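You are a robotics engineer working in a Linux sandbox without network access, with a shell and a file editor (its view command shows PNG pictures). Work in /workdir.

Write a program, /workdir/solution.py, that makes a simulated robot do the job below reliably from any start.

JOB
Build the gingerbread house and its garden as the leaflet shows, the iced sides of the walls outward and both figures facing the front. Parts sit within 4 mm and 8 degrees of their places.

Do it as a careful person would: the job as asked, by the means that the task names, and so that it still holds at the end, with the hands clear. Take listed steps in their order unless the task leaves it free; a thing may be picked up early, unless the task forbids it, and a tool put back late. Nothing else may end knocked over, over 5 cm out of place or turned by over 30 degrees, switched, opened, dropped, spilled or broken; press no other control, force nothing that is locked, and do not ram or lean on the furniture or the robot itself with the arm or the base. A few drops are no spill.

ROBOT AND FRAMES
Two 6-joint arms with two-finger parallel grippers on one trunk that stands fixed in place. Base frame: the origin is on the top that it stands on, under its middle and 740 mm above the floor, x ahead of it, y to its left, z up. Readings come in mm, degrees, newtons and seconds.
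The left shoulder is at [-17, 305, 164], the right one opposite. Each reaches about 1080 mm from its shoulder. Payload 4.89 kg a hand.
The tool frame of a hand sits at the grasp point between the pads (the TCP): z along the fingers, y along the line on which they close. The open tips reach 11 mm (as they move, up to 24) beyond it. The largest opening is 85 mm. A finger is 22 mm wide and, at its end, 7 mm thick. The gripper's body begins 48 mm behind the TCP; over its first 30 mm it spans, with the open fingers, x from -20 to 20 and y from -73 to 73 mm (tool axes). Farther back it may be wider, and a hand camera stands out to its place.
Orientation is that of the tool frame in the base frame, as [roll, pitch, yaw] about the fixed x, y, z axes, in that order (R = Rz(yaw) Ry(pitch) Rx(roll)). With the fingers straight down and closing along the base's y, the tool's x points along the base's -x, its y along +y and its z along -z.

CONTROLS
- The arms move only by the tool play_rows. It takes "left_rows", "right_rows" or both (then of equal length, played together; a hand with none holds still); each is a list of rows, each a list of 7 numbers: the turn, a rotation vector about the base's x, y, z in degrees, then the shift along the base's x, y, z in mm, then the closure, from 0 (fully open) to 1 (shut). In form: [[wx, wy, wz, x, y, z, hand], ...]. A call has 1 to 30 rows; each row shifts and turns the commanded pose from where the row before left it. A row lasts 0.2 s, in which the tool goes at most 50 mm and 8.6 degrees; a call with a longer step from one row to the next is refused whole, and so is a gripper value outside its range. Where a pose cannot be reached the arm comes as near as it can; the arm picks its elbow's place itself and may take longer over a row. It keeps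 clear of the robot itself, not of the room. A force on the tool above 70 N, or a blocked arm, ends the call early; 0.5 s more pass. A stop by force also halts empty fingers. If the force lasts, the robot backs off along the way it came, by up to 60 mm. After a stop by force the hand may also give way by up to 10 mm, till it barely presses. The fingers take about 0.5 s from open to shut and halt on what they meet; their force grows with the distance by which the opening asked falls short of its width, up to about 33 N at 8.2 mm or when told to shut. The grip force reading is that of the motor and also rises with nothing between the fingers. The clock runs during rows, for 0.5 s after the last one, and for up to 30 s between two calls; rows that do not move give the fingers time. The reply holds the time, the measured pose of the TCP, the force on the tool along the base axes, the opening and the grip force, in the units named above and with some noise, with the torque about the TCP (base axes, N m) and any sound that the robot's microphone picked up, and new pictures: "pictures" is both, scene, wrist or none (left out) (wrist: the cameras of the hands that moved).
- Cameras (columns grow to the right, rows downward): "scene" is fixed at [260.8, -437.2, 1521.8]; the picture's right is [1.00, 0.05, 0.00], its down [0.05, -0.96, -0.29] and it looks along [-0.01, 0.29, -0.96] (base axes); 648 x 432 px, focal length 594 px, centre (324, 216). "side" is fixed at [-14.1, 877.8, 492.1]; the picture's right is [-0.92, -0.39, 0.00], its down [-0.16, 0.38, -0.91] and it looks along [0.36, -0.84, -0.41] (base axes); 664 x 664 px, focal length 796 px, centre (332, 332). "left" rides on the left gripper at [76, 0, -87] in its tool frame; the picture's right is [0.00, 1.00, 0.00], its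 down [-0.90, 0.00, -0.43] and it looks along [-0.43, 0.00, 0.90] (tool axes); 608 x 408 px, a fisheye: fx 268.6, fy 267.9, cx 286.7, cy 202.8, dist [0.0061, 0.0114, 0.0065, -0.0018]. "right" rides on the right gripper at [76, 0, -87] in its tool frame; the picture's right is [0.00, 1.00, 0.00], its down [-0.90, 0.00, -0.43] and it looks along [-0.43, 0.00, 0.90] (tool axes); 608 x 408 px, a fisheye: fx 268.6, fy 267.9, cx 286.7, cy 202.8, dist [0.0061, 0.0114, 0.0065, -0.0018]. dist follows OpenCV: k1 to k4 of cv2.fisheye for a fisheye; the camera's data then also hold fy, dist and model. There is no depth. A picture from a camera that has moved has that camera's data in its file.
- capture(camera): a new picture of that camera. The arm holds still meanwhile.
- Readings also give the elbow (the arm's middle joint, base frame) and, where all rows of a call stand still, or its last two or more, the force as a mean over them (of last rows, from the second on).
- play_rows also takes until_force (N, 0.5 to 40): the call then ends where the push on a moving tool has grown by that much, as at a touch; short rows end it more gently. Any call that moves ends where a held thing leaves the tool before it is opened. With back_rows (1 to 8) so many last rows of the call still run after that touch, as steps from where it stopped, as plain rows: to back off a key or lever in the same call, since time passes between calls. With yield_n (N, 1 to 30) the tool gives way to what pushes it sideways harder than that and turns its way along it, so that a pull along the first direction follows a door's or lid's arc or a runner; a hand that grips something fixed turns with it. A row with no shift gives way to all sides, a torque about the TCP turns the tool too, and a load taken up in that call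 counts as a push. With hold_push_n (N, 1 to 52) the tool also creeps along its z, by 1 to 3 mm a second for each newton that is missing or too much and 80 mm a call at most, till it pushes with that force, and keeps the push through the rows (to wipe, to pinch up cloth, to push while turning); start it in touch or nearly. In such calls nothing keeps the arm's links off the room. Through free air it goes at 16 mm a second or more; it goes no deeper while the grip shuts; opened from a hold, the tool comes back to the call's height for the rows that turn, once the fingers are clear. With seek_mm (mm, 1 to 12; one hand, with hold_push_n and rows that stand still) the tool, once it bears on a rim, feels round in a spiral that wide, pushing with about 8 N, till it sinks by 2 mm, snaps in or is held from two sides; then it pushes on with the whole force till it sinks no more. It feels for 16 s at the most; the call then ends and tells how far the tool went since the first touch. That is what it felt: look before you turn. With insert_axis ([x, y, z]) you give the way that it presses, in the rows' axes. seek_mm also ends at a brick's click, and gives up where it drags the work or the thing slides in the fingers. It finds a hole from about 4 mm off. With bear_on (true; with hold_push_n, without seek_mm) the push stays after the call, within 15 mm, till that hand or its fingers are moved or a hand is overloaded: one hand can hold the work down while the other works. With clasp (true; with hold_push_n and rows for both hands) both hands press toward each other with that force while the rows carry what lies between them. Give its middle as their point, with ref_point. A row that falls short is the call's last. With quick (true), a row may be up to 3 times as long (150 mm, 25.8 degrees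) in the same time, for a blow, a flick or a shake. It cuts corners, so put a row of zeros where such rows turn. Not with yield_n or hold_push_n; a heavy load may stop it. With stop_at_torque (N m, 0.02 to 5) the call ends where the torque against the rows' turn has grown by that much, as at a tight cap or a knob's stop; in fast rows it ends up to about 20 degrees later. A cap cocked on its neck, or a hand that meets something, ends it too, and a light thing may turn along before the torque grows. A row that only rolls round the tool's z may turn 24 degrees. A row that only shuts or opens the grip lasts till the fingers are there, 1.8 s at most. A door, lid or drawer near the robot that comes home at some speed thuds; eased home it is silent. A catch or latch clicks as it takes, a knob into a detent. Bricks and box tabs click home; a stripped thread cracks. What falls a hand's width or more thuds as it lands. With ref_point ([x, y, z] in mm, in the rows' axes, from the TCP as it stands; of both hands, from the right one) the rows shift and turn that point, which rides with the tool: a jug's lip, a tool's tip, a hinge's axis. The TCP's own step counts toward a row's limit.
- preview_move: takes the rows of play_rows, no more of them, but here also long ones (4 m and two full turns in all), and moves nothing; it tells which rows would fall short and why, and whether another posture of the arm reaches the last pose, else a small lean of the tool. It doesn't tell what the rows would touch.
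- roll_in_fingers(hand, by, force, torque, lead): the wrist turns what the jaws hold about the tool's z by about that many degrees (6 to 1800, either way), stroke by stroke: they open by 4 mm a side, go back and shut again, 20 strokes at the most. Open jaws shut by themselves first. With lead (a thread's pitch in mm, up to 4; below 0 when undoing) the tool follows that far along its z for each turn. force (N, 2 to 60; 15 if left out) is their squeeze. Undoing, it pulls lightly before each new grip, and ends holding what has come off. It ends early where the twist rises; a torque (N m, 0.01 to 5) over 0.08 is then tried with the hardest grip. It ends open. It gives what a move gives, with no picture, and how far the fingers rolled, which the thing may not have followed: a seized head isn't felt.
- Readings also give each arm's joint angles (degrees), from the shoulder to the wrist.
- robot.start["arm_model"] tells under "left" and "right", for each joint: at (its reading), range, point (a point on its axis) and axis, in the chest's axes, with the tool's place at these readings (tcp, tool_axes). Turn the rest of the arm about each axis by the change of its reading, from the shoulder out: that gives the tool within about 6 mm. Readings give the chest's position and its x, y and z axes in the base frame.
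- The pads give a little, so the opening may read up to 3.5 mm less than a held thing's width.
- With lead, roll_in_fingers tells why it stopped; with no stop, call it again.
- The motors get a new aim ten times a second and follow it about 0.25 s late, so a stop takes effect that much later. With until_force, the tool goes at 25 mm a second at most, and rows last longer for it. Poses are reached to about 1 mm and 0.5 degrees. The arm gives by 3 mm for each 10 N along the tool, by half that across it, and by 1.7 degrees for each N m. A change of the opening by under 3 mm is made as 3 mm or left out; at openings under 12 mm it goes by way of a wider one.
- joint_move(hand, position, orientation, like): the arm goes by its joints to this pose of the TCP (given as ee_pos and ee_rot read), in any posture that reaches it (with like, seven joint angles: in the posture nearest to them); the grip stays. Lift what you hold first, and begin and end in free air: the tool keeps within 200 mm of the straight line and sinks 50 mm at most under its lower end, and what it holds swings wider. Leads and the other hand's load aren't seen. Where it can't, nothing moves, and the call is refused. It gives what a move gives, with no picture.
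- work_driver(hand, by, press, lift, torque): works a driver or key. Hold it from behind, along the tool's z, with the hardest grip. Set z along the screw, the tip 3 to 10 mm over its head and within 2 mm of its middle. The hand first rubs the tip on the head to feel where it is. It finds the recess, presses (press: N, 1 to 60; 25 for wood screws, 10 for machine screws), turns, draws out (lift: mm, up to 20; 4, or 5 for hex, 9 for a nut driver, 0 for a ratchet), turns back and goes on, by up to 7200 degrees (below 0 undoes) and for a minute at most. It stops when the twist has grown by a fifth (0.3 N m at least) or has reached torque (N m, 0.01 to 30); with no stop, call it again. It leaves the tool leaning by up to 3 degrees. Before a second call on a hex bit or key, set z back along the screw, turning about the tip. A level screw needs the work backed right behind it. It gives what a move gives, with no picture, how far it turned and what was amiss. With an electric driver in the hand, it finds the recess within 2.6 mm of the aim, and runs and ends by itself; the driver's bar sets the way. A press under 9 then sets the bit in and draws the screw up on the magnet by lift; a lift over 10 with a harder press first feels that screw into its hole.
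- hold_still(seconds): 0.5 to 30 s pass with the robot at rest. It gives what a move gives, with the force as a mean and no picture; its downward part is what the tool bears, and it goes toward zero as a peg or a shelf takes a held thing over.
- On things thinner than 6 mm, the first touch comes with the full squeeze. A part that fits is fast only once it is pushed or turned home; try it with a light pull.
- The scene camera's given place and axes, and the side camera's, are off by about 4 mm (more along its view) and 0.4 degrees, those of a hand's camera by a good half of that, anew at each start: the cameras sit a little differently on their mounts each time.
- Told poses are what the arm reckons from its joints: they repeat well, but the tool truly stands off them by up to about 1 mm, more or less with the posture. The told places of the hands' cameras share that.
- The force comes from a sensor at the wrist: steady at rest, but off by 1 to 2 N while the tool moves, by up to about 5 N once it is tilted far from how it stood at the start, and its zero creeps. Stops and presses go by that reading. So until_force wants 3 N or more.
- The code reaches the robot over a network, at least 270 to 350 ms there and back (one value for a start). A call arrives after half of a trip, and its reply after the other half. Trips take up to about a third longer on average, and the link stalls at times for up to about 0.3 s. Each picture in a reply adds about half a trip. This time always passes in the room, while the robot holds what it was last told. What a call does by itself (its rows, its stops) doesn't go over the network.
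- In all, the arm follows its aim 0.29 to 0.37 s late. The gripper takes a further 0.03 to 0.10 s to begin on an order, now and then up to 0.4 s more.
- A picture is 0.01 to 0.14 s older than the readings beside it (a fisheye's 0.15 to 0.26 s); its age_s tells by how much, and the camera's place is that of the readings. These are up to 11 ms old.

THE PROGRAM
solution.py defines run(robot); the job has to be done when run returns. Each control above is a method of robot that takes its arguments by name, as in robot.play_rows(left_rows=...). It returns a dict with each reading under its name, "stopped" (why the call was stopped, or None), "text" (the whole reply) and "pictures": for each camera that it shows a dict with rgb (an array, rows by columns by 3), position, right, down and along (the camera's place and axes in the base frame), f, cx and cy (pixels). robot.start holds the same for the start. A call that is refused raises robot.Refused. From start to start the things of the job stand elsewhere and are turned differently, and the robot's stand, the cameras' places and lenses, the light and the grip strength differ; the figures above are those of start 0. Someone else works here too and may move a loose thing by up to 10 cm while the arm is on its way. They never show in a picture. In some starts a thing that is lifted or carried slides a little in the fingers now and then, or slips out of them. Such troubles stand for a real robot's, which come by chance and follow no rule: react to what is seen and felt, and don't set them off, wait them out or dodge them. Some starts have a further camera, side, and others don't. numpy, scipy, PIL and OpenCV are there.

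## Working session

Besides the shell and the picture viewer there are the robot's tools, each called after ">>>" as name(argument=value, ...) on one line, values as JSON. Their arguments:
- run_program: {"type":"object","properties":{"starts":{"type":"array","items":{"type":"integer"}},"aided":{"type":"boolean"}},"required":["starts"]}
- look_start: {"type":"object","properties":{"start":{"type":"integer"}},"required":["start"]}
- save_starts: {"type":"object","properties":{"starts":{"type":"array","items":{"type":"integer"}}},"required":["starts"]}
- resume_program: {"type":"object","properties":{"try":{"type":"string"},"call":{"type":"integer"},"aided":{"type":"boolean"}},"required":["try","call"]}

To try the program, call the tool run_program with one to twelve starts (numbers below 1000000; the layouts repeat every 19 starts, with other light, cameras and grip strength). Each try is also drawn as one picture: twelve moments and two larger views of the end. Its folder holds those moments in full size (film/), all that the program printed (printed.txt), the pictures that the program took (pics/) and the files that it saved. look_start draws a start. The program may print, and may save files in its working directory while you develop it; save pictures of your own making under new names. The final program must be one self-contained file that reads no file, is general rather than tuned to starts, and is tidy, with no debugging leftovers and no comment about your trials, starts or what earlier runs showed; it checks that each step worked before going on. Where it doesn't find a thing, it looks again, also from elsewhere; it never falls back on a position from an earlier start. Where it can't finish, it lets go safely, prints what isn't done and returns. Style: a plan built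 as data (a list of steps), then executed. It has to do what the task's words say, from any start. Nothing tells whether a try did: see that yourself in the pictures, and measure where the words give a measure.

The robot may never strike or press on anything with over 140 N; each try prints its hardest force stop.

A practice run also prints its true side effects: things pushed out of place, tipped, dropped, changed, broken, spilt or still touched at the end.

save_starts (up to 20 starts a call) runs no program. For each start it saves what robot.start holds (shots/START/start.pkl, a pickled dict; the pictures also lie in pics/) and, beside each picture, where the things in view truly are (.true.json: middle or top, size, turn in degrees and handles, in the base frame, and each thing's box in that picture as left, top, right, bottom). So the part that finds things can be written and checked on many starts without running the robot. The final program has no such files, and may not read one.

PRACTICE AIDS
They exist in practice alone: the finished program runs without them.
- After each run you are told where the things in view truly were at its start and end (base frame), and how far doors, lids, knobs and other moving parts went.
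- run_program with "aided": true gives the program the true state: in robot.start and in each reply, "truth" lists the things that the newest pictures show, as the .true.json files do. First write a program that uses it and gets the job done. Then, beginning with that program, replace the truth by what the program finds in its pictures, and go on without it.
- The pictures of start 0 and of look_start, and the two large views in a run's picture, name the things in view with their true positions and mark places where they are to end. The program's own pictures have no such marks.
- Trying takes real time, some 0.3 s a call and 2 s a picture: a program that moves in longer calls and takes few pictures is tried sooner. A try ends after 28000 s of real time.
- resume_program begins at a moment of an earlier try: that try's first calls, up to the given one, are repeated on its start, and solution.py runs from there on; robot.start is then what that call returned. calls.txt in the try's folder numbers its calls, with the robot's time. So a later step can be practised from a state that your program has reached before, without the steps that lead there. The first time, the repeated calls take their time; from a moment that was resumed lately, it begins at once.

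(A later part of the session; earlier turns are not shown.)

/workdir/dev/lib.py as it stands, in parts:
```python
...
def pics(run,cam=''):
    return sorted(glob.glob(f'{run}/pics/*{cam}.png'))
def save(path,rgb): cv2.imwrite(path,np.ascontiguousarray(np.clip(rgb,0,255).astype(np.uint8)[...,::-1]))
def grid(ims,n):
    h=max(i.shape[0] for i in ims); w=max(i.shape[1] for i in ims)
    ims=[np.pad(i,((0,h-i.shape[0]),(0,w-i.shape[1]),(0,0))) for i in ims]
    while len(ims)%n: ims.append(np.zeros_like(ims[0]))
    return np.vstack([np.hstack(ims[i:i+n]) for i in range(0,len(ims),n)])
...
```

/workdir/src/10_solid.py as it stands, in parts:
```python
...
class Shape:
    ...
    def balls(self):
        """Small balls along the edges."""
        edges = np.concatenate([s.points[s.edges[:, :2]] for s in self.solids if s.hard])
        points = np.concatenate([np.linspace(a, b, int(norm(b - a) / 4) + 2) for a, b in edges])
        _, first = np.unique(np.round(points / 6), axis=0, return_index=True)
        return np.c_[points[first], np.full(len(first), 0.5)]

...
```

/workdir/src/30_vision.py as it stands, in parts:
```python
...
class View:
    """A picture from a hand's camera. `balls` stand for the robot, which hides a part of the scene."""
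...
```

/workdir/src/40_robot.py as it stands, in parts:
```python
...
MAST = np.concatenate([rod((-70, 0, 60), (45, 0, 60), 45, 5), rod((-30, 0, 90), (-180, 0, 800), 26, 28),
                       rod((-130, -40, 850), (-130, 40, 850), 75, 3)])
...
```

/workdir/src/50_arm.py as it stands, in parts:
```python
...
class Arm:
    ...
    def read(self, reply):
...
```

>>> run_program(starts=[10,11,12,13,14,15,16,17,18], aided=true)

```text
start 10: the program ran to its end; ended at 19 s after 11 calls; force stops 0; side effects: none; picture: runs/005_start10/film.png
truly, at the start (base frame, mm): iced house board middle [294.0, 91.0, 13.0], turned -90.0 degrees; gingerbread gable middle [397.0, 340.0, 60.0], turned -88.0 degrees; gingerbread gable middle [401.0, -146.0, 60.0], turned -90.0 degrees; gingerbread wall middle [352.0, 316.0, 36.0], turned -88.0 degrees; gingerbread wall middle [355.0, -124.0, 36.0], turned -90.0 degrees; forked tree half middle [348.0, 400.0, 38.0], turned -88.0 degrees; forked tree half middle [355.0, -208.0, 38.0], turned -90.0 degrees; pointed tree half middle [392.0, 452.0, 46.0], turned -88.0 degrees; pointed tree half middle [401.0, -258.0, 46.0], turned -90.0 degrees; gingerbread man middle [346.0, 462.0, 40.0], turned -88.0 degrees; snowman biscuit middle [355.0, -270.0, 41.0], turned -90.0 degrees; biscuit fence middle [243.0, 442.0, 26.0], turned -88.0 degrees; biscuit fence middle [251.0, -253.0, 26.0], turned -90.0 degrees; gingerbread roof panel middle [243.0, 330.0, 20.0], turned -88.0 degrees; lollipop middle [191.0, 480.0, 10.0], turned -43.0 degrees; gingerbread roof panel middle [247.0, -141.0, 20.0], turned -90.0 degrees
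truly, at the end (base frame, mm): iced house board middle [294.0, 91.0, 13.0], turned -90.0 degrees; gingerbread gable middle [397.0, 340.0, 60.0], turned -88.0 degrees; gingerbread gable middle [401.0, -146.0, 60.0], turned -90.0 degrees; gingerbread wall middle [352.0, 316.0, 36.0], turned -88.0 degrees; gingerbread wall middle [355.0, -124.0, 36.0], turned -90.0 degrees; forked tree half middle [348.0, 400.0, 38.0], turned -88.0 degrees; forked tree half middle [355.0, -208.0, 38.0], turned -90.0 degrees; pointed tree half middle [392.0, 452.0, 46.0], turned -88.0 degrees; pointed tree half middle [401.0, -258.0, 46.0], turned -90.0 degrees; gingerbread man middle [346.0, 462.0, 40.0], turned -88.0 degrees; snowman biscuit middle [355.0, -270.0, 41.0], turned -90.0 degrees; biscuit fence middle [243.0, 442.0, 26.0], turned -88.0 degrees; biscuit fence middle [251.0, -253.0, 26.0], turned -90.0 degrees; gingerbread roof panel middle [243.0, 330.0, 20.0], turned -88.0 degrees; lollipop middle [191.0, 480.0, 10.0], turned -43.0 degrees; gingerbread roof panel middle [247.0, -141.0, 20.0], turned -90.0 degrees
wall 14 cpu 1 {'play_rows': (6, 8), 'capture': (4, 5), 'preview_move': (1, 1)}

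start 11: the program ran to its end; ended at 21 s after 11 calls; force stops 0; side effects: none; picture: runs/005_start11/film.png
truly, at the start (base frame, mm): iced house board middle [294.0, 51.0, 13.0], turned -92.0 degrees; gingerbread gable middle [388.0, 297.0, 60.0], turned -89.0 degrees; gingerbread gable middle [380.0, -194.0, 60.0], turned -89.0 degrees; gingerbread wall middle [343.0, 274.0, 36.0], turned -89.0 degrees; gingerbread wall middle [334.0, -172.0, 36.0], turned -89.0 degrees; forked tree half middle [340.0, 358.0, 38.0], turned -89.0 degrees; forked tree half middle [335.0, -256.0, 38.0], turned -89.0 degrees; pointed tree half middle [385.0, 409.0, 46.0], turned -89.0 degrees; pointed tree half middle [382.0, -306.0, 46.0], turned -89.0 degrees; gingerbread man middle [339.0, 420.0, 40.0], turned -89.0 degrees; snowman biscuit middle [336.0, -318.0, 41.0], turned -89.0 degrees; biscuit fence middle [235.0, 401.0, 26.0], turned -89.0 degrees; biscuit fence middle [232.0, -304.0, 26.0], turned -89.0 degrees; gingerbread roof panel middle [234.0, 289.0, 20.0], turned -89.0 degrees; lollipop middle [287.0, 410.0, 37.0], turned -89.0 degrees; gingerbread roof panel middle [226.0, -192.0, 20.0], turned -89.0 degrees
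truly, at the end (base frame, mm): iced house board middle [294.0, 51.0, 13.0], turned -92.0 degrees; gingerbread gable middle [388.0, 297.0, 60.0], turned -89.0 degrees; gingerbread gable middle [380.0, -194.0, 60.0], turned -89.0 degrees; gingerbread wall middle [343.0, 274.0, 36.0], turned -89.0 degrees; gingerbread wall middle [334.0, -172.0, 36.0], turned -89.0 degrees; forked tree half middle [340.0, 358.0, 38.0], turned -89.0 degrees; forked tree half middle [335.0, -256.0, 38.0], turned -89.0 degrees; pointed tree half middle [385.0, 409.0, 46.0], turned -89.0 degrees; pointed tree half middle [382.0, -306.0, 46.0], turned -89.0 degrees; gingerbread man middle [339.0, 420.0, 40.0], turned -89.0 degrees; snowman biscuit middle [336.0, -318.0, 41.0], turned -89.0 degrees; biscuit fence middle [235.0, 401.0, 26.0], turned -89.0 degrees; biscuit fence middle [232.0, -304.0, 26.0], turned -89.0 degrees; gingerbread roof panel middle [234.0, 289.0, 20.0], turned -89.0 degrees; lollipop middle [287.0, 410.0, 37.0], turned -89.0 degrees; gingerbread roof panel middle [226.0, -192.0, 20.0], turned -89.0 degrees
wall 15 cpu 1 {'play_rows': (6, 9), 'capture': (4, 5), 'preview_move': (1, 0)}

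start 12: the program ran to its end; ended at 21 s after 11 calls; force stops 0; side effects: none; picture: runs/005_start12/film.png
truly, at the start (base frame, mm): iced house board middle [309.0, 102.0, 13.0], turned -91.0 degrees; gingerbread gable middle [403.0, 336.0, 60.0], turned -95.0 degrees; gingerbread gable middle [410.0, -136.0, 60.0], turned -88.0 degrees; gingerbread wall middle [355.0, 318.0, 36.0], turned -95.0 degrees; gingerbread wall middle [363.0, -115.0, 36.0], turned -88.0 degrees; forked tree half middle [362.0, 402.0, 38.0], turned -95.0 degrees; forked tree half middle [366.0, -199.0, 38.0], turned -88.0 degrees; pointed tree half middle [412.0, 448.0, 46.0], turned -95.0 degrees; pointed tree half middle [413.0, -247.0, 46.0], turned -88.0 degrees; gingerbread man middle [367.0, 463.0, 40.0], turned -95.0 degrees; snowman biscuit middle [367.0, -261.0, 41.0], turned -88.0 degrees; biscuit fence middle [262.0, 456.0, 26.0], turned -95.0 degrees; biscuit fence middle [263.0, -247.0, 26.0], turned -88.0 degrees; gingerbread roof panel middle [222.0, 330.0, 20.0], turned -21.0 degrees; lollipop middle [223.0, 451.0, 18.0], turned 124.0 degrees; gingerbread roof panel middle [256.0, -136.0, 20.0], turned -88.0 degrees
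truly, at the end (base frame, mm): iced house board middle [309.0, 102.0, 13.0], turned -91.0 degrees; gingerbread gable middle [403.0, 336.0, 60.0], turned -95.0 degrees; gingerbread gable middle [410.0, -136.0, 60.0], turned -88.0 degrees; gingerbread wall middle [355.0, 318.0, 36.0], turned -95.0 degrees; gingerbread wall middle [363.0, -115.0, 36.0], turned -88.0 degrees; forked tree half middle [362.0, 402.0, 38.0], turned -95.0 degrees; forked tree half middle [366.0, -199.0, 38.0], turned -88.0 degrees; pointed tree half middle [412.0, 448.0, 46.0], turned -95.0 degrees; pointed tree half middle [413.0, -247.0, 46.0], turned -88.0 degrees; gingerbread man middle [367.0, 463.0, 40.0], turned -95.0 degrees; snowman biscuit middle [367.0, -261.0, 41.0], turned -88.0 degrees; biscuit fence middle [262.0, 456.0, 26.0], turned -95.0 degrees; biscuit fence middle [263.0, -247.0, 26.0], turned -88.0 degrees; gingerbread roof panel middle [222.0, 330.0, 20.0], turned -21.0 degrees; lollipop middle [223.0, 451.0, 18.0], turned 124.0 degrees; gingerbread roof panel middle [256.0, -136.0, 20.0], turned -88.0 degrees
wall 11 cpu 1 {'play_rows': (6, 7), 'capture': (4, 4), 'preview_move': (1, 0)}

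start 13: the program ran to its end; ended at 22 s after 11 calls; force stops 0; side effects: none; picture: runs/005_start13/film.png
truly, at the start (base frame, mm): iced house board middle [297.0, 102.0, 13.0], turned -90.0 degrees; gingerbread gable middle [391.0, 341.0, 60.0], turned -93.0 degrees; gingerbread gable middle [385.0, -133.0, 60.0], turned -90.0 degrees; gingerbread wall middle [344.0, 321.0, 36.0], turned -93.0 degrees; gingerbread wall middle [339.0, -111.0, 36.0], turned -90.0 degrees; forked tree half middle [348.0, 405.0, 38.0], turned -93.0 degrees; forked tree half middle [339.0, -195.0, 38.0], turned -90.0 degrees; pointed tree half middle [396.0, 453.0, 46.0], turned -93.0 degrees; pointed tree half middle [385.0, -245.0, 46.0], turned -90.0 degrees; gingerbread man middle [351.0, 467.0, 40.0], turned -93.0 degrees; snowman biscuit middle [338.0, -257.0, 41.0], turned -90.0 degrees; biscuit fence middle [246.0, 456.0, 26.0], turned -93.0 degrees; biscuit fence middle [235.0, -240.0, 26.0], turned -90.0 degrees; gingerbread roof panel middle [237.0, 345.0, 20.0], turned -93.0 degrees; lollipop middle [285.0, 486.0, 18.0], turned -53.0 degrees; gingerbread roof panel middle [231.0, -128.0, 20.0], turned -90.0 degrees
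truly, at the end (base frame, mm): iced house board middle [297.0, 102.0, 13.0], turned -90.0 degrees; gingerbread gable middle [391.0, 341.0, 60.0], turned -93.0 degrees; gingerbread gable middle [385.0, -133.0, 60.0], turned -90.0 degrees; gingerbread wall middle [344.0, 321.0, 36.0], turned -93.0 degrees; gingerbread wall middle [339.0, -111.0, 36.0], turned -90.0 degrees; forked tree half middle [348.0, 405.0, 38.0], turned -93.0 degrees; forked tree half middle [339.0, -195.0, 38.0], turned -90.0 degrees; pointed tree half middle [396.0, 453.0, 46.0], turned -93.0 degrees; pointed tree half middle [385.0, -245.0, 46.0], turned -90.0 degrees; gingerbread man middle [351.0, 467.0, 40.0], turned -93.0 degrees; snowman biscuit middle [338.0, -257.0, 41.0], turned -90.0 degrees; biscuit fence middle [246.0, 456.0, 26.0], turned -93.0 degrees; biscuit fence middle [235.0, -240.0, 26.0], turned -90.0 degrees; gingerbread roof panel middle [237.0, 345.0, 20.0], turned -93.0 degrees; lollipop middle [285.0, 486.0, 18.0], turned -53.0 degrees; gingerbread roof panel middle [231.0, -128.0, 20.0], turned -90.0 degrees
wall 15 cpu 1 {'play_rows': (6, 9), 'capture': (4, 6), 'preview_move': (1, 0)}

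start 14: the program ran to its end; ended at 21 s after 11 calls; force stops 0; side effects: none; picture: runs/005_start14/film.png
truly, at the start (base frame, mm): iced house board middle [255.0, 150.0, 13.0], turned -90.0 degrees; gingerbread gable middle [347.0, 393.0, 60.0], turned -90.0 degrees; gingerbread gable middle [345.0, -95.0, 60.0], turned -90.0 degrees; gingerbread wall middle [301.0, 371.0, 36.0], turned -90.0 degrees; gingerbread wall middle [299.0, -73.0, 36.0], turned -90.0 degrees; forked tree half middle [301.0, 455.0, 38.0], turned -90.0 degrees; forked tree half middle [299.0, -157.0, 38.0], turned -90.0 degrees; pointed tree half middle [347.0, 505.0, 46.0], turned -90.0 degrees; pointed tree half middle [345.0, -207.0, 46.0], turned -90.0 degrees; gingerbread man middle [301.0, 517.0, 40.0], turned -90.0 degrees; snowman biscuit middle [299.0, -219.0, 41.0], turned -90.0 degrees; biscuit fence middle [197.0, 501.0, 26.0], turned -90.0 degrees; biscuit fence middle [195.0, -203.0, 26.0], turned -90.0 degrees; gingerbread roof panel middle [231.0, 387.0, 20.0], turned 89.0 degrees; lollipop middle [249.0, 509.0, 37.0], turned -90.0 degrees; gingerbread roof panel middle [191.0, -91.0, 20.0], turned -90.0 degrees
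truly, at the end (base frame, mm): iced house board middle [255.0, 150.0, 13.0], turned -90.0 degrees; gingerbread gable middle [347.0, 393.0, 60.0], turned -90.0 degrees; gingerbread gable middle [345.0, -95.0, 60.0], turned -90.0 degrees; gingerbread wall middle [301.0, 371.0, 36.0], turned -90.0 degrees; gingerbread wall middle [299.0, -73.0, 36.0], turned -90.0 degrees; forked tree half middle [301.0, 455.0, 38.0], turned -90.0 degrees; forked tree half middle [299.0, -157.0, 38.0], turned -90.0 degrees; pointed tree half middle [347.0, 505.0, 46.0], turned -90.0 degrees; pointed tree half middle [345.0, -207.0, 46.0], turned -90.0 degrees; gingerbread man middle [301.0, 517.0, 40.0], turned -90.0 degrees; snowman biscuit middle [299.0, -219.0, 41.0], turned -90.0 degrees; biscuit fence middle [197.0, 501.0, 26.0], turned -90.0 degrees; biscuit fence middle [195.0, -203.0, 26.0], turned -90.0 degrees; gingerbread roof panel middle [231.0, 387.0, 20.0], turned 89.0 degrees; lollipop middle [249.0, 509.0, 37.0], turned -90.0 degrees; gingerbread roof panel middle [191.0, -91.0, 20.0], turned -90.0 degrees
wall 14 cpu 1 {'play_rows': (6, 8), 'capture': (4, 5), 'preview_move': (1, 0)}

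start 15: the program ran to its end; ended at 19 s after 11 calls; force stops 0; side effects: none; picture: runs/005_start15/film.png
truly, at the start (base frame, mm): iced house board middle [305.0, 100.0, 13.0], turned -90.0 degrees; gingerbread gable middle [381.0, 346.0, 60.0], turned -87.0 degrees; gingerbread gable middle [397.0, -143.0, 60.0], turned -90.0 degrees; gingerbread wall middle [336.0, 322.0, 36.0], turned -87.0 degrees; gingerbread wall middle [351.0, -121.0, 36.0], turned -90.0 degrees; forked tree half middle [332.0, 406.0, 38.0], turned -87.0 degrees; forked tree half middle [351.0, -205.0, 38.0], turned -90.0 degrees; pointed tree half middle [376.0, 458.0, 46.0], turned -87.0 degrees; pointed tree half middle [397.0, -255.0, 46.0], turned -90.0 degrees; gingerbread man middle [329.0, 468.0, 40.0], turned -87.0 degrees; snowman biscuit middle [351.0, -267.0, 41.0], turned -90.0 degrees; biscuit fence middle [226.0, 448.0, 26.0], turned -87.0 degrees; biscuit fence middle [247.0, -251.0, 26.0], turned -90.0 degrees; gingerbread roof panel middle [227.0, 335.0, 20.0], turned -87.0 degrees; lollipop middle [198.0, 503.0, 7.0], turned 106.0 degrees; gingerbread roof panel middle [243.0, -139.0, 20.0], turned -90.0 degrees
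truly, at the end (base frame, mm): iced house board middle [305.0, 100.0, 13.0], turned -90.0 degrees; gingerbread gable middle [381.0, 346.0, 60.0], turned -87.0 degrees; gingerbread gable middle [397.0, -143.0, 60.0], turned -90.0 degrees; gingerbread wall middle [336.0, 322.0, 36.0], turned -87.0 degrees; gingerbread wall middle [351.0, -121.0, 36.0], turned -90.0 degrees; forked tree half middle [332.0, 406.0, 38.0], turned -87.0 degrees; forked tree half middle [351.0, -205.0, 38.0], turned -90.0 degrees; pointed tree half middle [376.0, 458.0, 46.0], turned -87.0 degrees; pointed tree half middle [397.0, -255.0, 46.0], turned -90.0 degrees; gingerbread man middle [329.0, 468.0, 40.0], turned -87.0 degrees; snowman biscuit middle [351.0, -267.0, 41.0], turned -90.0 degrees; biscuit fence middle [226.0, 448.0, 26.0], turned -87.0 degrees; biscuit fence middle [247.0, -251.0, 26.0], turned -90.0 degrees; gingerbread roof panel middle [227.0, 335.0, 20.0], turned -87.0 degrees; lollipop middle [198.0, 503.0, 7.0], turned 106.0 degrees; gingerbread roof panel middle [243.0, -139.0, 20.0], turned -90.0 degrees
wall 9 cpu 1 {'play_rows': (6, 4), 'capture': (4, 4), 'preview_move': (1, 0)}

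start 16: the program ran to its end; ended at 20 s after 11 calls; force stops 0; side effects: none; picture: runs/005_start16/film.png
truly, at the start (base frame, mm): iced house board middle [285.0, 97.0, 13.0], turned -87.0 degrees; gingerbread gable middle [381.0, 337.0, 60.0], turned -92.0 degrees; gingerbread gable middle [397.0, -143.0, 60.0], turned -90.0 degrees; gingerbread wall middle [334.0, 316.0, 36.0], turned -92.0 degrees; gingerbread wall middle [351.0, -121.0, 36.0], turned -90.0 degrees; forked tree half middle [337.0, 400.0, 38.0], turned -92.0 degrees; forked tree half middle [351.0, -205.0, 38.0], turned -90.0 degrees; pointed tree half middle [384.0, 449.0, 46.0], turned -92.0 degrees; pointed tree half middle [397.0, -255.0, 46.0], turned -90.0 degrees; gingerbread man middle [339.0, 462.0, 40.0], turned -92.0 degrees; snowman biscuit middle [351.0, -267.0, 41.0], turned -90.0 degrees; biscuit fence middle [234.0, 450.0, 26.0], turned -92.0 degrees; biscuit fence middle [247.0, -251.0, 26.0], turned -90.0 degrees; gingerbread roof panel middle [227.0, 338.0, 20.0], turned -92.0 degrees; lollipop middle [286.0, 456.0, 37.0], turned -92.0 degrees; gingerbread roof panel middle [243.0, -139.0, 20.0], turned -90.0 degrees
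truly, at the end (base frame, mm): iced house board middle [285.0, 97.0, 13.0], turned -87.0 degrees; gingerbread gable middle [381.0, 337.0, 60.0], turned -92.0 degrees; gingerbread gable middle [397.0, -143.0, 60.0], turned -90.0 degrees; gingerbread wall middle [334.0, 316.0, 36.0], turned -92.0 degrees; gingerbread wall middle [351.0, -121.0, 36.0], turned -90.0 degrees; forked tree half middle [337.0, 400.0, 38.0], turned -92.0 degrees; forked tree half middle [351.0, -205.0, 38.0], turned -90.0 degrees; pointed tree half middle [384.0, 449.0, 46.0], turned -92.0 degrees; pointed tree half middle [397.0, -255.0, 46.0], turned -90.0 degrees; gingerbread man middle [339.0, 462.0, 40.0], turned -92.0 degrees; snowman biscuit middle [351.0, -267.0, 41.0], turned -90.0 degrees; biscuit fence middle [234.0, 450.0, 26.0], turned -92.0 degrees; biscuit fence middle [247.0, -251.0, 26.0], turned -90.0 degrees; gingerbread roof panel middle [227.0, 338.0, 20.0], turned -92.0 degrees; lollipop middle [286.0, 456.0, 37.0], turned -92.0 degrees; gingerbread roof panel middle [243.0, -139.0, 20.0], turned -90.0 degrees
wall 11 cpu 1 {'play_rows': (6, 6), 'capture': (4, 4), 'preview_move': (1, 0)}

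start 17: the program ran to its end; ended at 21 s after 11 calls; force stops 0; side effects: none; picture: runs/005_start17/film.png
truly, at the start (base frame, mm): iced house board middle [305.0, 150.0, 13.0], turned -92.0 degrees; gingerbread gable middle [405.0, 389.0, 60.0], turned -93.0 degrees; gingerbread gable middle [397.0, -93.0, 60.0], turned -90.0 degrees; gingerbread wall middle [358.0, 369.0, 36.0], turned -93.0 degrees; gingerbread wall middle [351.0, -71.0, 36.0], turned -90.0 degrees; forked tree half middle [362.0, 453.0, 38.0], turned -93.0 degrees; forked tree half middle [351.0, -155.0, 38.0], turned -90.0 degrees; pointed tree half middle [411.0, 500.0, 46.0], turned -93.0 degrees; pointed tree half middle [397.0, -205.0, 46.0], turned -90.0 degrees; gingerbread man middle [365.0, 515.0, 40.0], turned -93.0 degrees; snowman biscuit middle [351.0, -217.0, 41.0], turned -90.0 degrees; biscuit fence middle [261.0, 504.0, 26.0], turned -93.0 degrees; biscuit fence middle [247.0, -201.0, 26.0], turned -90.0 degrees; gingerbread roof panel middle [251.0, 392.0, 20.0], turned -93.0 degrees; lollipop middle [153.0, 510.0, 7.0], turned -148.0 degrees; gingerbread roof panel middle [243.0, -89.0, 20.0], turned -90.0 degrees
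truly, at the end (base frame, mm): iced house board middle [305.0, 150.0, 13.0], turned -92.0 degrees; gingerbread gable middle [405.0, 389.0, 60.0], turned -93.0 degrees; gingerbread gable middle [397.0, -93.0, 60.0], turned -90.0 degrees; gingerbread wall middle [358.0, 369.0, 36.0], turned -93.0 degrees; gingerbread wall middle [351.0, -71.0, 36.0], turned -90.0 degrees; forked tree half middle [362.0, 453.0, 38.0], turned -93.0 degrees; forked tree half middle [351.0, -155.0, 38.0], turned -90.0 degrees; pointed tree half middle [411.0, 500.0, 46.0], turned -93.0 degrees; pointed tree half middle [397.0, -205.0, 46.0], turned -90.0 degrees; gingerbread man middle [365.0, 515.0, 40.0], turned -93.0 degrees; snowman biscuit middle [351.0, -217.0, 41.0], turned -90.0 degrees; biscuit fence middle [261.0, 504.0, 26.0], turned -93.0 degrees; biscuit fence middle [247.0, -201.0, 26.0], turned -90.0 degrees; gingerbread roof panel middle [251.0, 392.0, 20.0], turned -93.0 degrees; lollipop middle [153.0, 510.0, 7.0], turned -148.0 degrees; gingerbread roof panel middle [243.0, -89.0, 20.0], turned -90.0 degrees
wall 11 cpu 1 {'play_rows': (6, 7), 'capture': (4, 4), 'preview_move': (1, 0)}

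start 18: the program ran to its end; ended at 20 s after 11 calls; force stops 0; side effects: none; picture: runs/005_start18/film.png
truly, at the start (base frame, mm): iced house board middle [305.0, 100.0, 13.0], turned -90.0 degrees; gingerbread gable middle [413.0, 342.0, 60.0], turned -91.0 degrees; gingerbread gable middle [397.0, -143.0, 60.0], turned -90.0 degrees; gingerbread wall middle [366.0, 321.0, 36.0], turned -91.0 degrees; gingerbread wall middle [351.0, -121.0, 36.0], turned -90.0 degrees; forked tree half middle [368.0, 405.0, 38.0], turned -91.0 degrees; forked tree half middle [351.0, -205.0, 38.0], turned -90.0 degrees; pointed tree half middle [415.0, 454.0, 46.0], turned -91.0 degrees; pointed tree half middle [397.0, -255.0, 46.0], turned -90.0 degrees; gingerbread man middle [369.0, 467.0, 40.0], turned -91.0 degrees; snowman biscuit middle [351.0, -267.0, 41.0], turned -90.0 degrees; biscuit fence middle [265.0, 453.0, 26.0], turned -91.0 degrees; biscuit fence middle [247.0, -251.0, 26.0], turned -90.0 degrees; gingerbread roof panel middle [247.0, 330.0, 20.0], turned -180.0 degrees; lollipop middle [309.0, 480.0, 18.0], turned 114.0 degrees; gingerbread roof panel middle [243.0, -139.0, 20.0], turned -90.0 degrees
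truly, at the end (base frame, mm): iced house board middle [305.0, 100.0, 13.0], turned -90.0 degrees; gingerbread gable middle [413.0, 342.0, 60.0], turned -91.0 degrees; gingerbread gable middle [397.0, -143.0, 60.0], turned -90.0 degrees; gingerbread wall middle [366.0, 321.0, 36.0], turned -91.0 degrees; gingerbread wall middle [351.0, -121.0, 36.0], turned -90.0 degrees; forked tree half middle [368.0, 405.0, 38.0], turned -91.0 degrees; forked tree half middle [351.0, -205.0, 38.0], turned -90.0 degrees; pointed tree half middle [415.0, 454.0, 46.0], turned -91.0 degrees; pointed tree half middle [397.0, -255.0, 46.0], turned -90.0 degrees; gingerbread man middle [369.0, 467.0, 40.0], turned -91.0 degrees; snowman biscuit middle [351.0, -267.0, 41.0], turned -90.0 degrees; biscuit fence middle [265.0, 453.0, 26.0], turned -91.0 degrees; biscuit fence middle [247.0, -251.0, 26.0], turned -90.0 degrees; gingerbread roof panel middle [247.0, 330.0, 20.0], turned -180.0 degrees; lollipop middle [309.0, 480.0, 18.0], turned 114.0 degrees; gingerbread roof panel middle [243.0, -139.0, 20.0], turned -90.0 degrees
wall 11 cpu 1 {'play_rows': (6, 6), 'capture': (4, 4), 'preview_move': (1, 0)}
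```

```bash
cd /workdir; head -c 1500 runs/005_start10/preview.txt; echo; ls runs/005_start10/pics; cat >> dev/lib.py <<'EOF'
def recorded(run):
    """the log of a run, with the pictures put back"""
    log=pickle.load(open(run+'/rec.pkl','rb'))
    for name,kw,r in log[1:]:
        pass
    files=[f for f in pics(run)][len(log[0][2]['pictures']):]; k=0
    for name,kw,r in log[1:]:
        for c,p in r.get('pictures',{}).items():
            assert c in files[k],(c,files[k]); p['file']=files[k]; k+=1
    return log
def withrgb(p): return {**p,'rgb':cv2.imread(p['file'])[...,::-1].copy()}
class _R: pass
def views_of(run,mounts=None):
    log=recorded(run); rb=_R(); rb.start=log[0][2]; L,R=Arm(rb,'left',[]),Arm(rb,'right',[]); L.other,R.other=R,L; A={'left':L,'right':R}; V=[]
    for i,(name,kw,r) in enumerate(log[1:],1):
        if name=='capture':
            a=A[kw['camera']]; v=View(withrgb(r['pictures'][a.name]),a.hand,a.mount,np.concatenate([a.balls(),a.other.balls(),MAST])); v.call=i; V.append(v)
        for a in A.values():
            if a.name+'_ee_pos' in r and a.name+'_rows' in kw: a.read(r)
    return V,A,log
def survey_run(s): return glob.glob(f'/workdir/runs/00[45]_start{s}')[0]
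EOF
python3 - <<'EOF'
exec(open('/workdir/dev/lib.py').read())
ims=[]
for s in range(19):
    V,A,log=views_of(survey_run(s)); ims.append(V[0].rgb[:330,20:560] if s%2==0 else V[2].rgb[:330,20:560])
save('tmp/a.png',grid(ims,4))
EOF
```

```text
{'stopped': None, 'text': "left hand would fall short: row 1, 2, 3, 4 (row 1: the arm would meet the robot's body; short by 59.0 mm and 0.0 degrees; no clear posture reaches the last pose from here)", 'left hand would fall short': "row 1, 2, 3, 4 (row 1: the arm would meet the robot's body; short by 59.0 mm and 0.0 degrees; no clear posture reaches the last pose from here)", 'truth': [{'name': 'iced house board', 'centre': [294.0, 91.0, 13.0], 'size': [290.0, 220.0, 26.0], 'yaw': -90.0, 'tilt': 0, 'foot_top_z': [0.0, 26.0]}, {'name': 'gingerbread gable', 'centre': [397.0, 340.0, 60.0], 'size': [133.0, 7.0, 104.0], 'yaw': -88.0, 'tilt': 0, 'foot_top_z': [8.0, 112.0]}, {'name': 'gingerbread gable', 'centre': [401.0, -146.0, 60.0], 'size': [133.0, 7.0, 104.0], 'yaw': -90.0, 'tilt': 0, 'foot_top_z': [8.0, 112.0]}, {'name': 'gingerbread wall', 'centre': [352.0, 316.0, 36.0], 'size': [88.0, 7.0, 56.0], 'yaw': -88.0, 'tilt': 0, 'foot_top_z': [8.0, 64.0]}, {'name': 'gingerbread wall', 'centre': [355.0, -124.0, 36.0], 'size': [88.0, 7.0, 56.0], 'yaw': -90.0, 'tilt': 0, 'foot_top_z': [8.0, 64.0]}, {'name': 'forked tree half', 'centre': [348.0, 400.0, 38.0], 'size': [56.0, 7.0, 60.0], 'yaw': -88.0, 'tilt': 0, 'foot_top_z': [8.0, 68.0]}, {'name': 'forked tree half', 'centre': [355.0, -208.0, 38.0], 'size': [56.0, 7.0, 60.0], 'yaw': -90.0, 'tilt': 0, 'foot_top_z': [8.0, 68.0]}, {'name': 'pointed tree half', 'centre': [392.0, 452.0, 46.0], 'size': [56.0, 7.0, 76.0], 'yaw': -88.0, 'tilt': 0
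000_left.json
000_left.png
000_right.json
000_right.png
000_scene.json
000_scene.png
000_side.json
000_side.png
005_left.json
005_left.png
007_right.json
007_right.png
010_right.json
010_right.png
012_left.json
012_left.png
```

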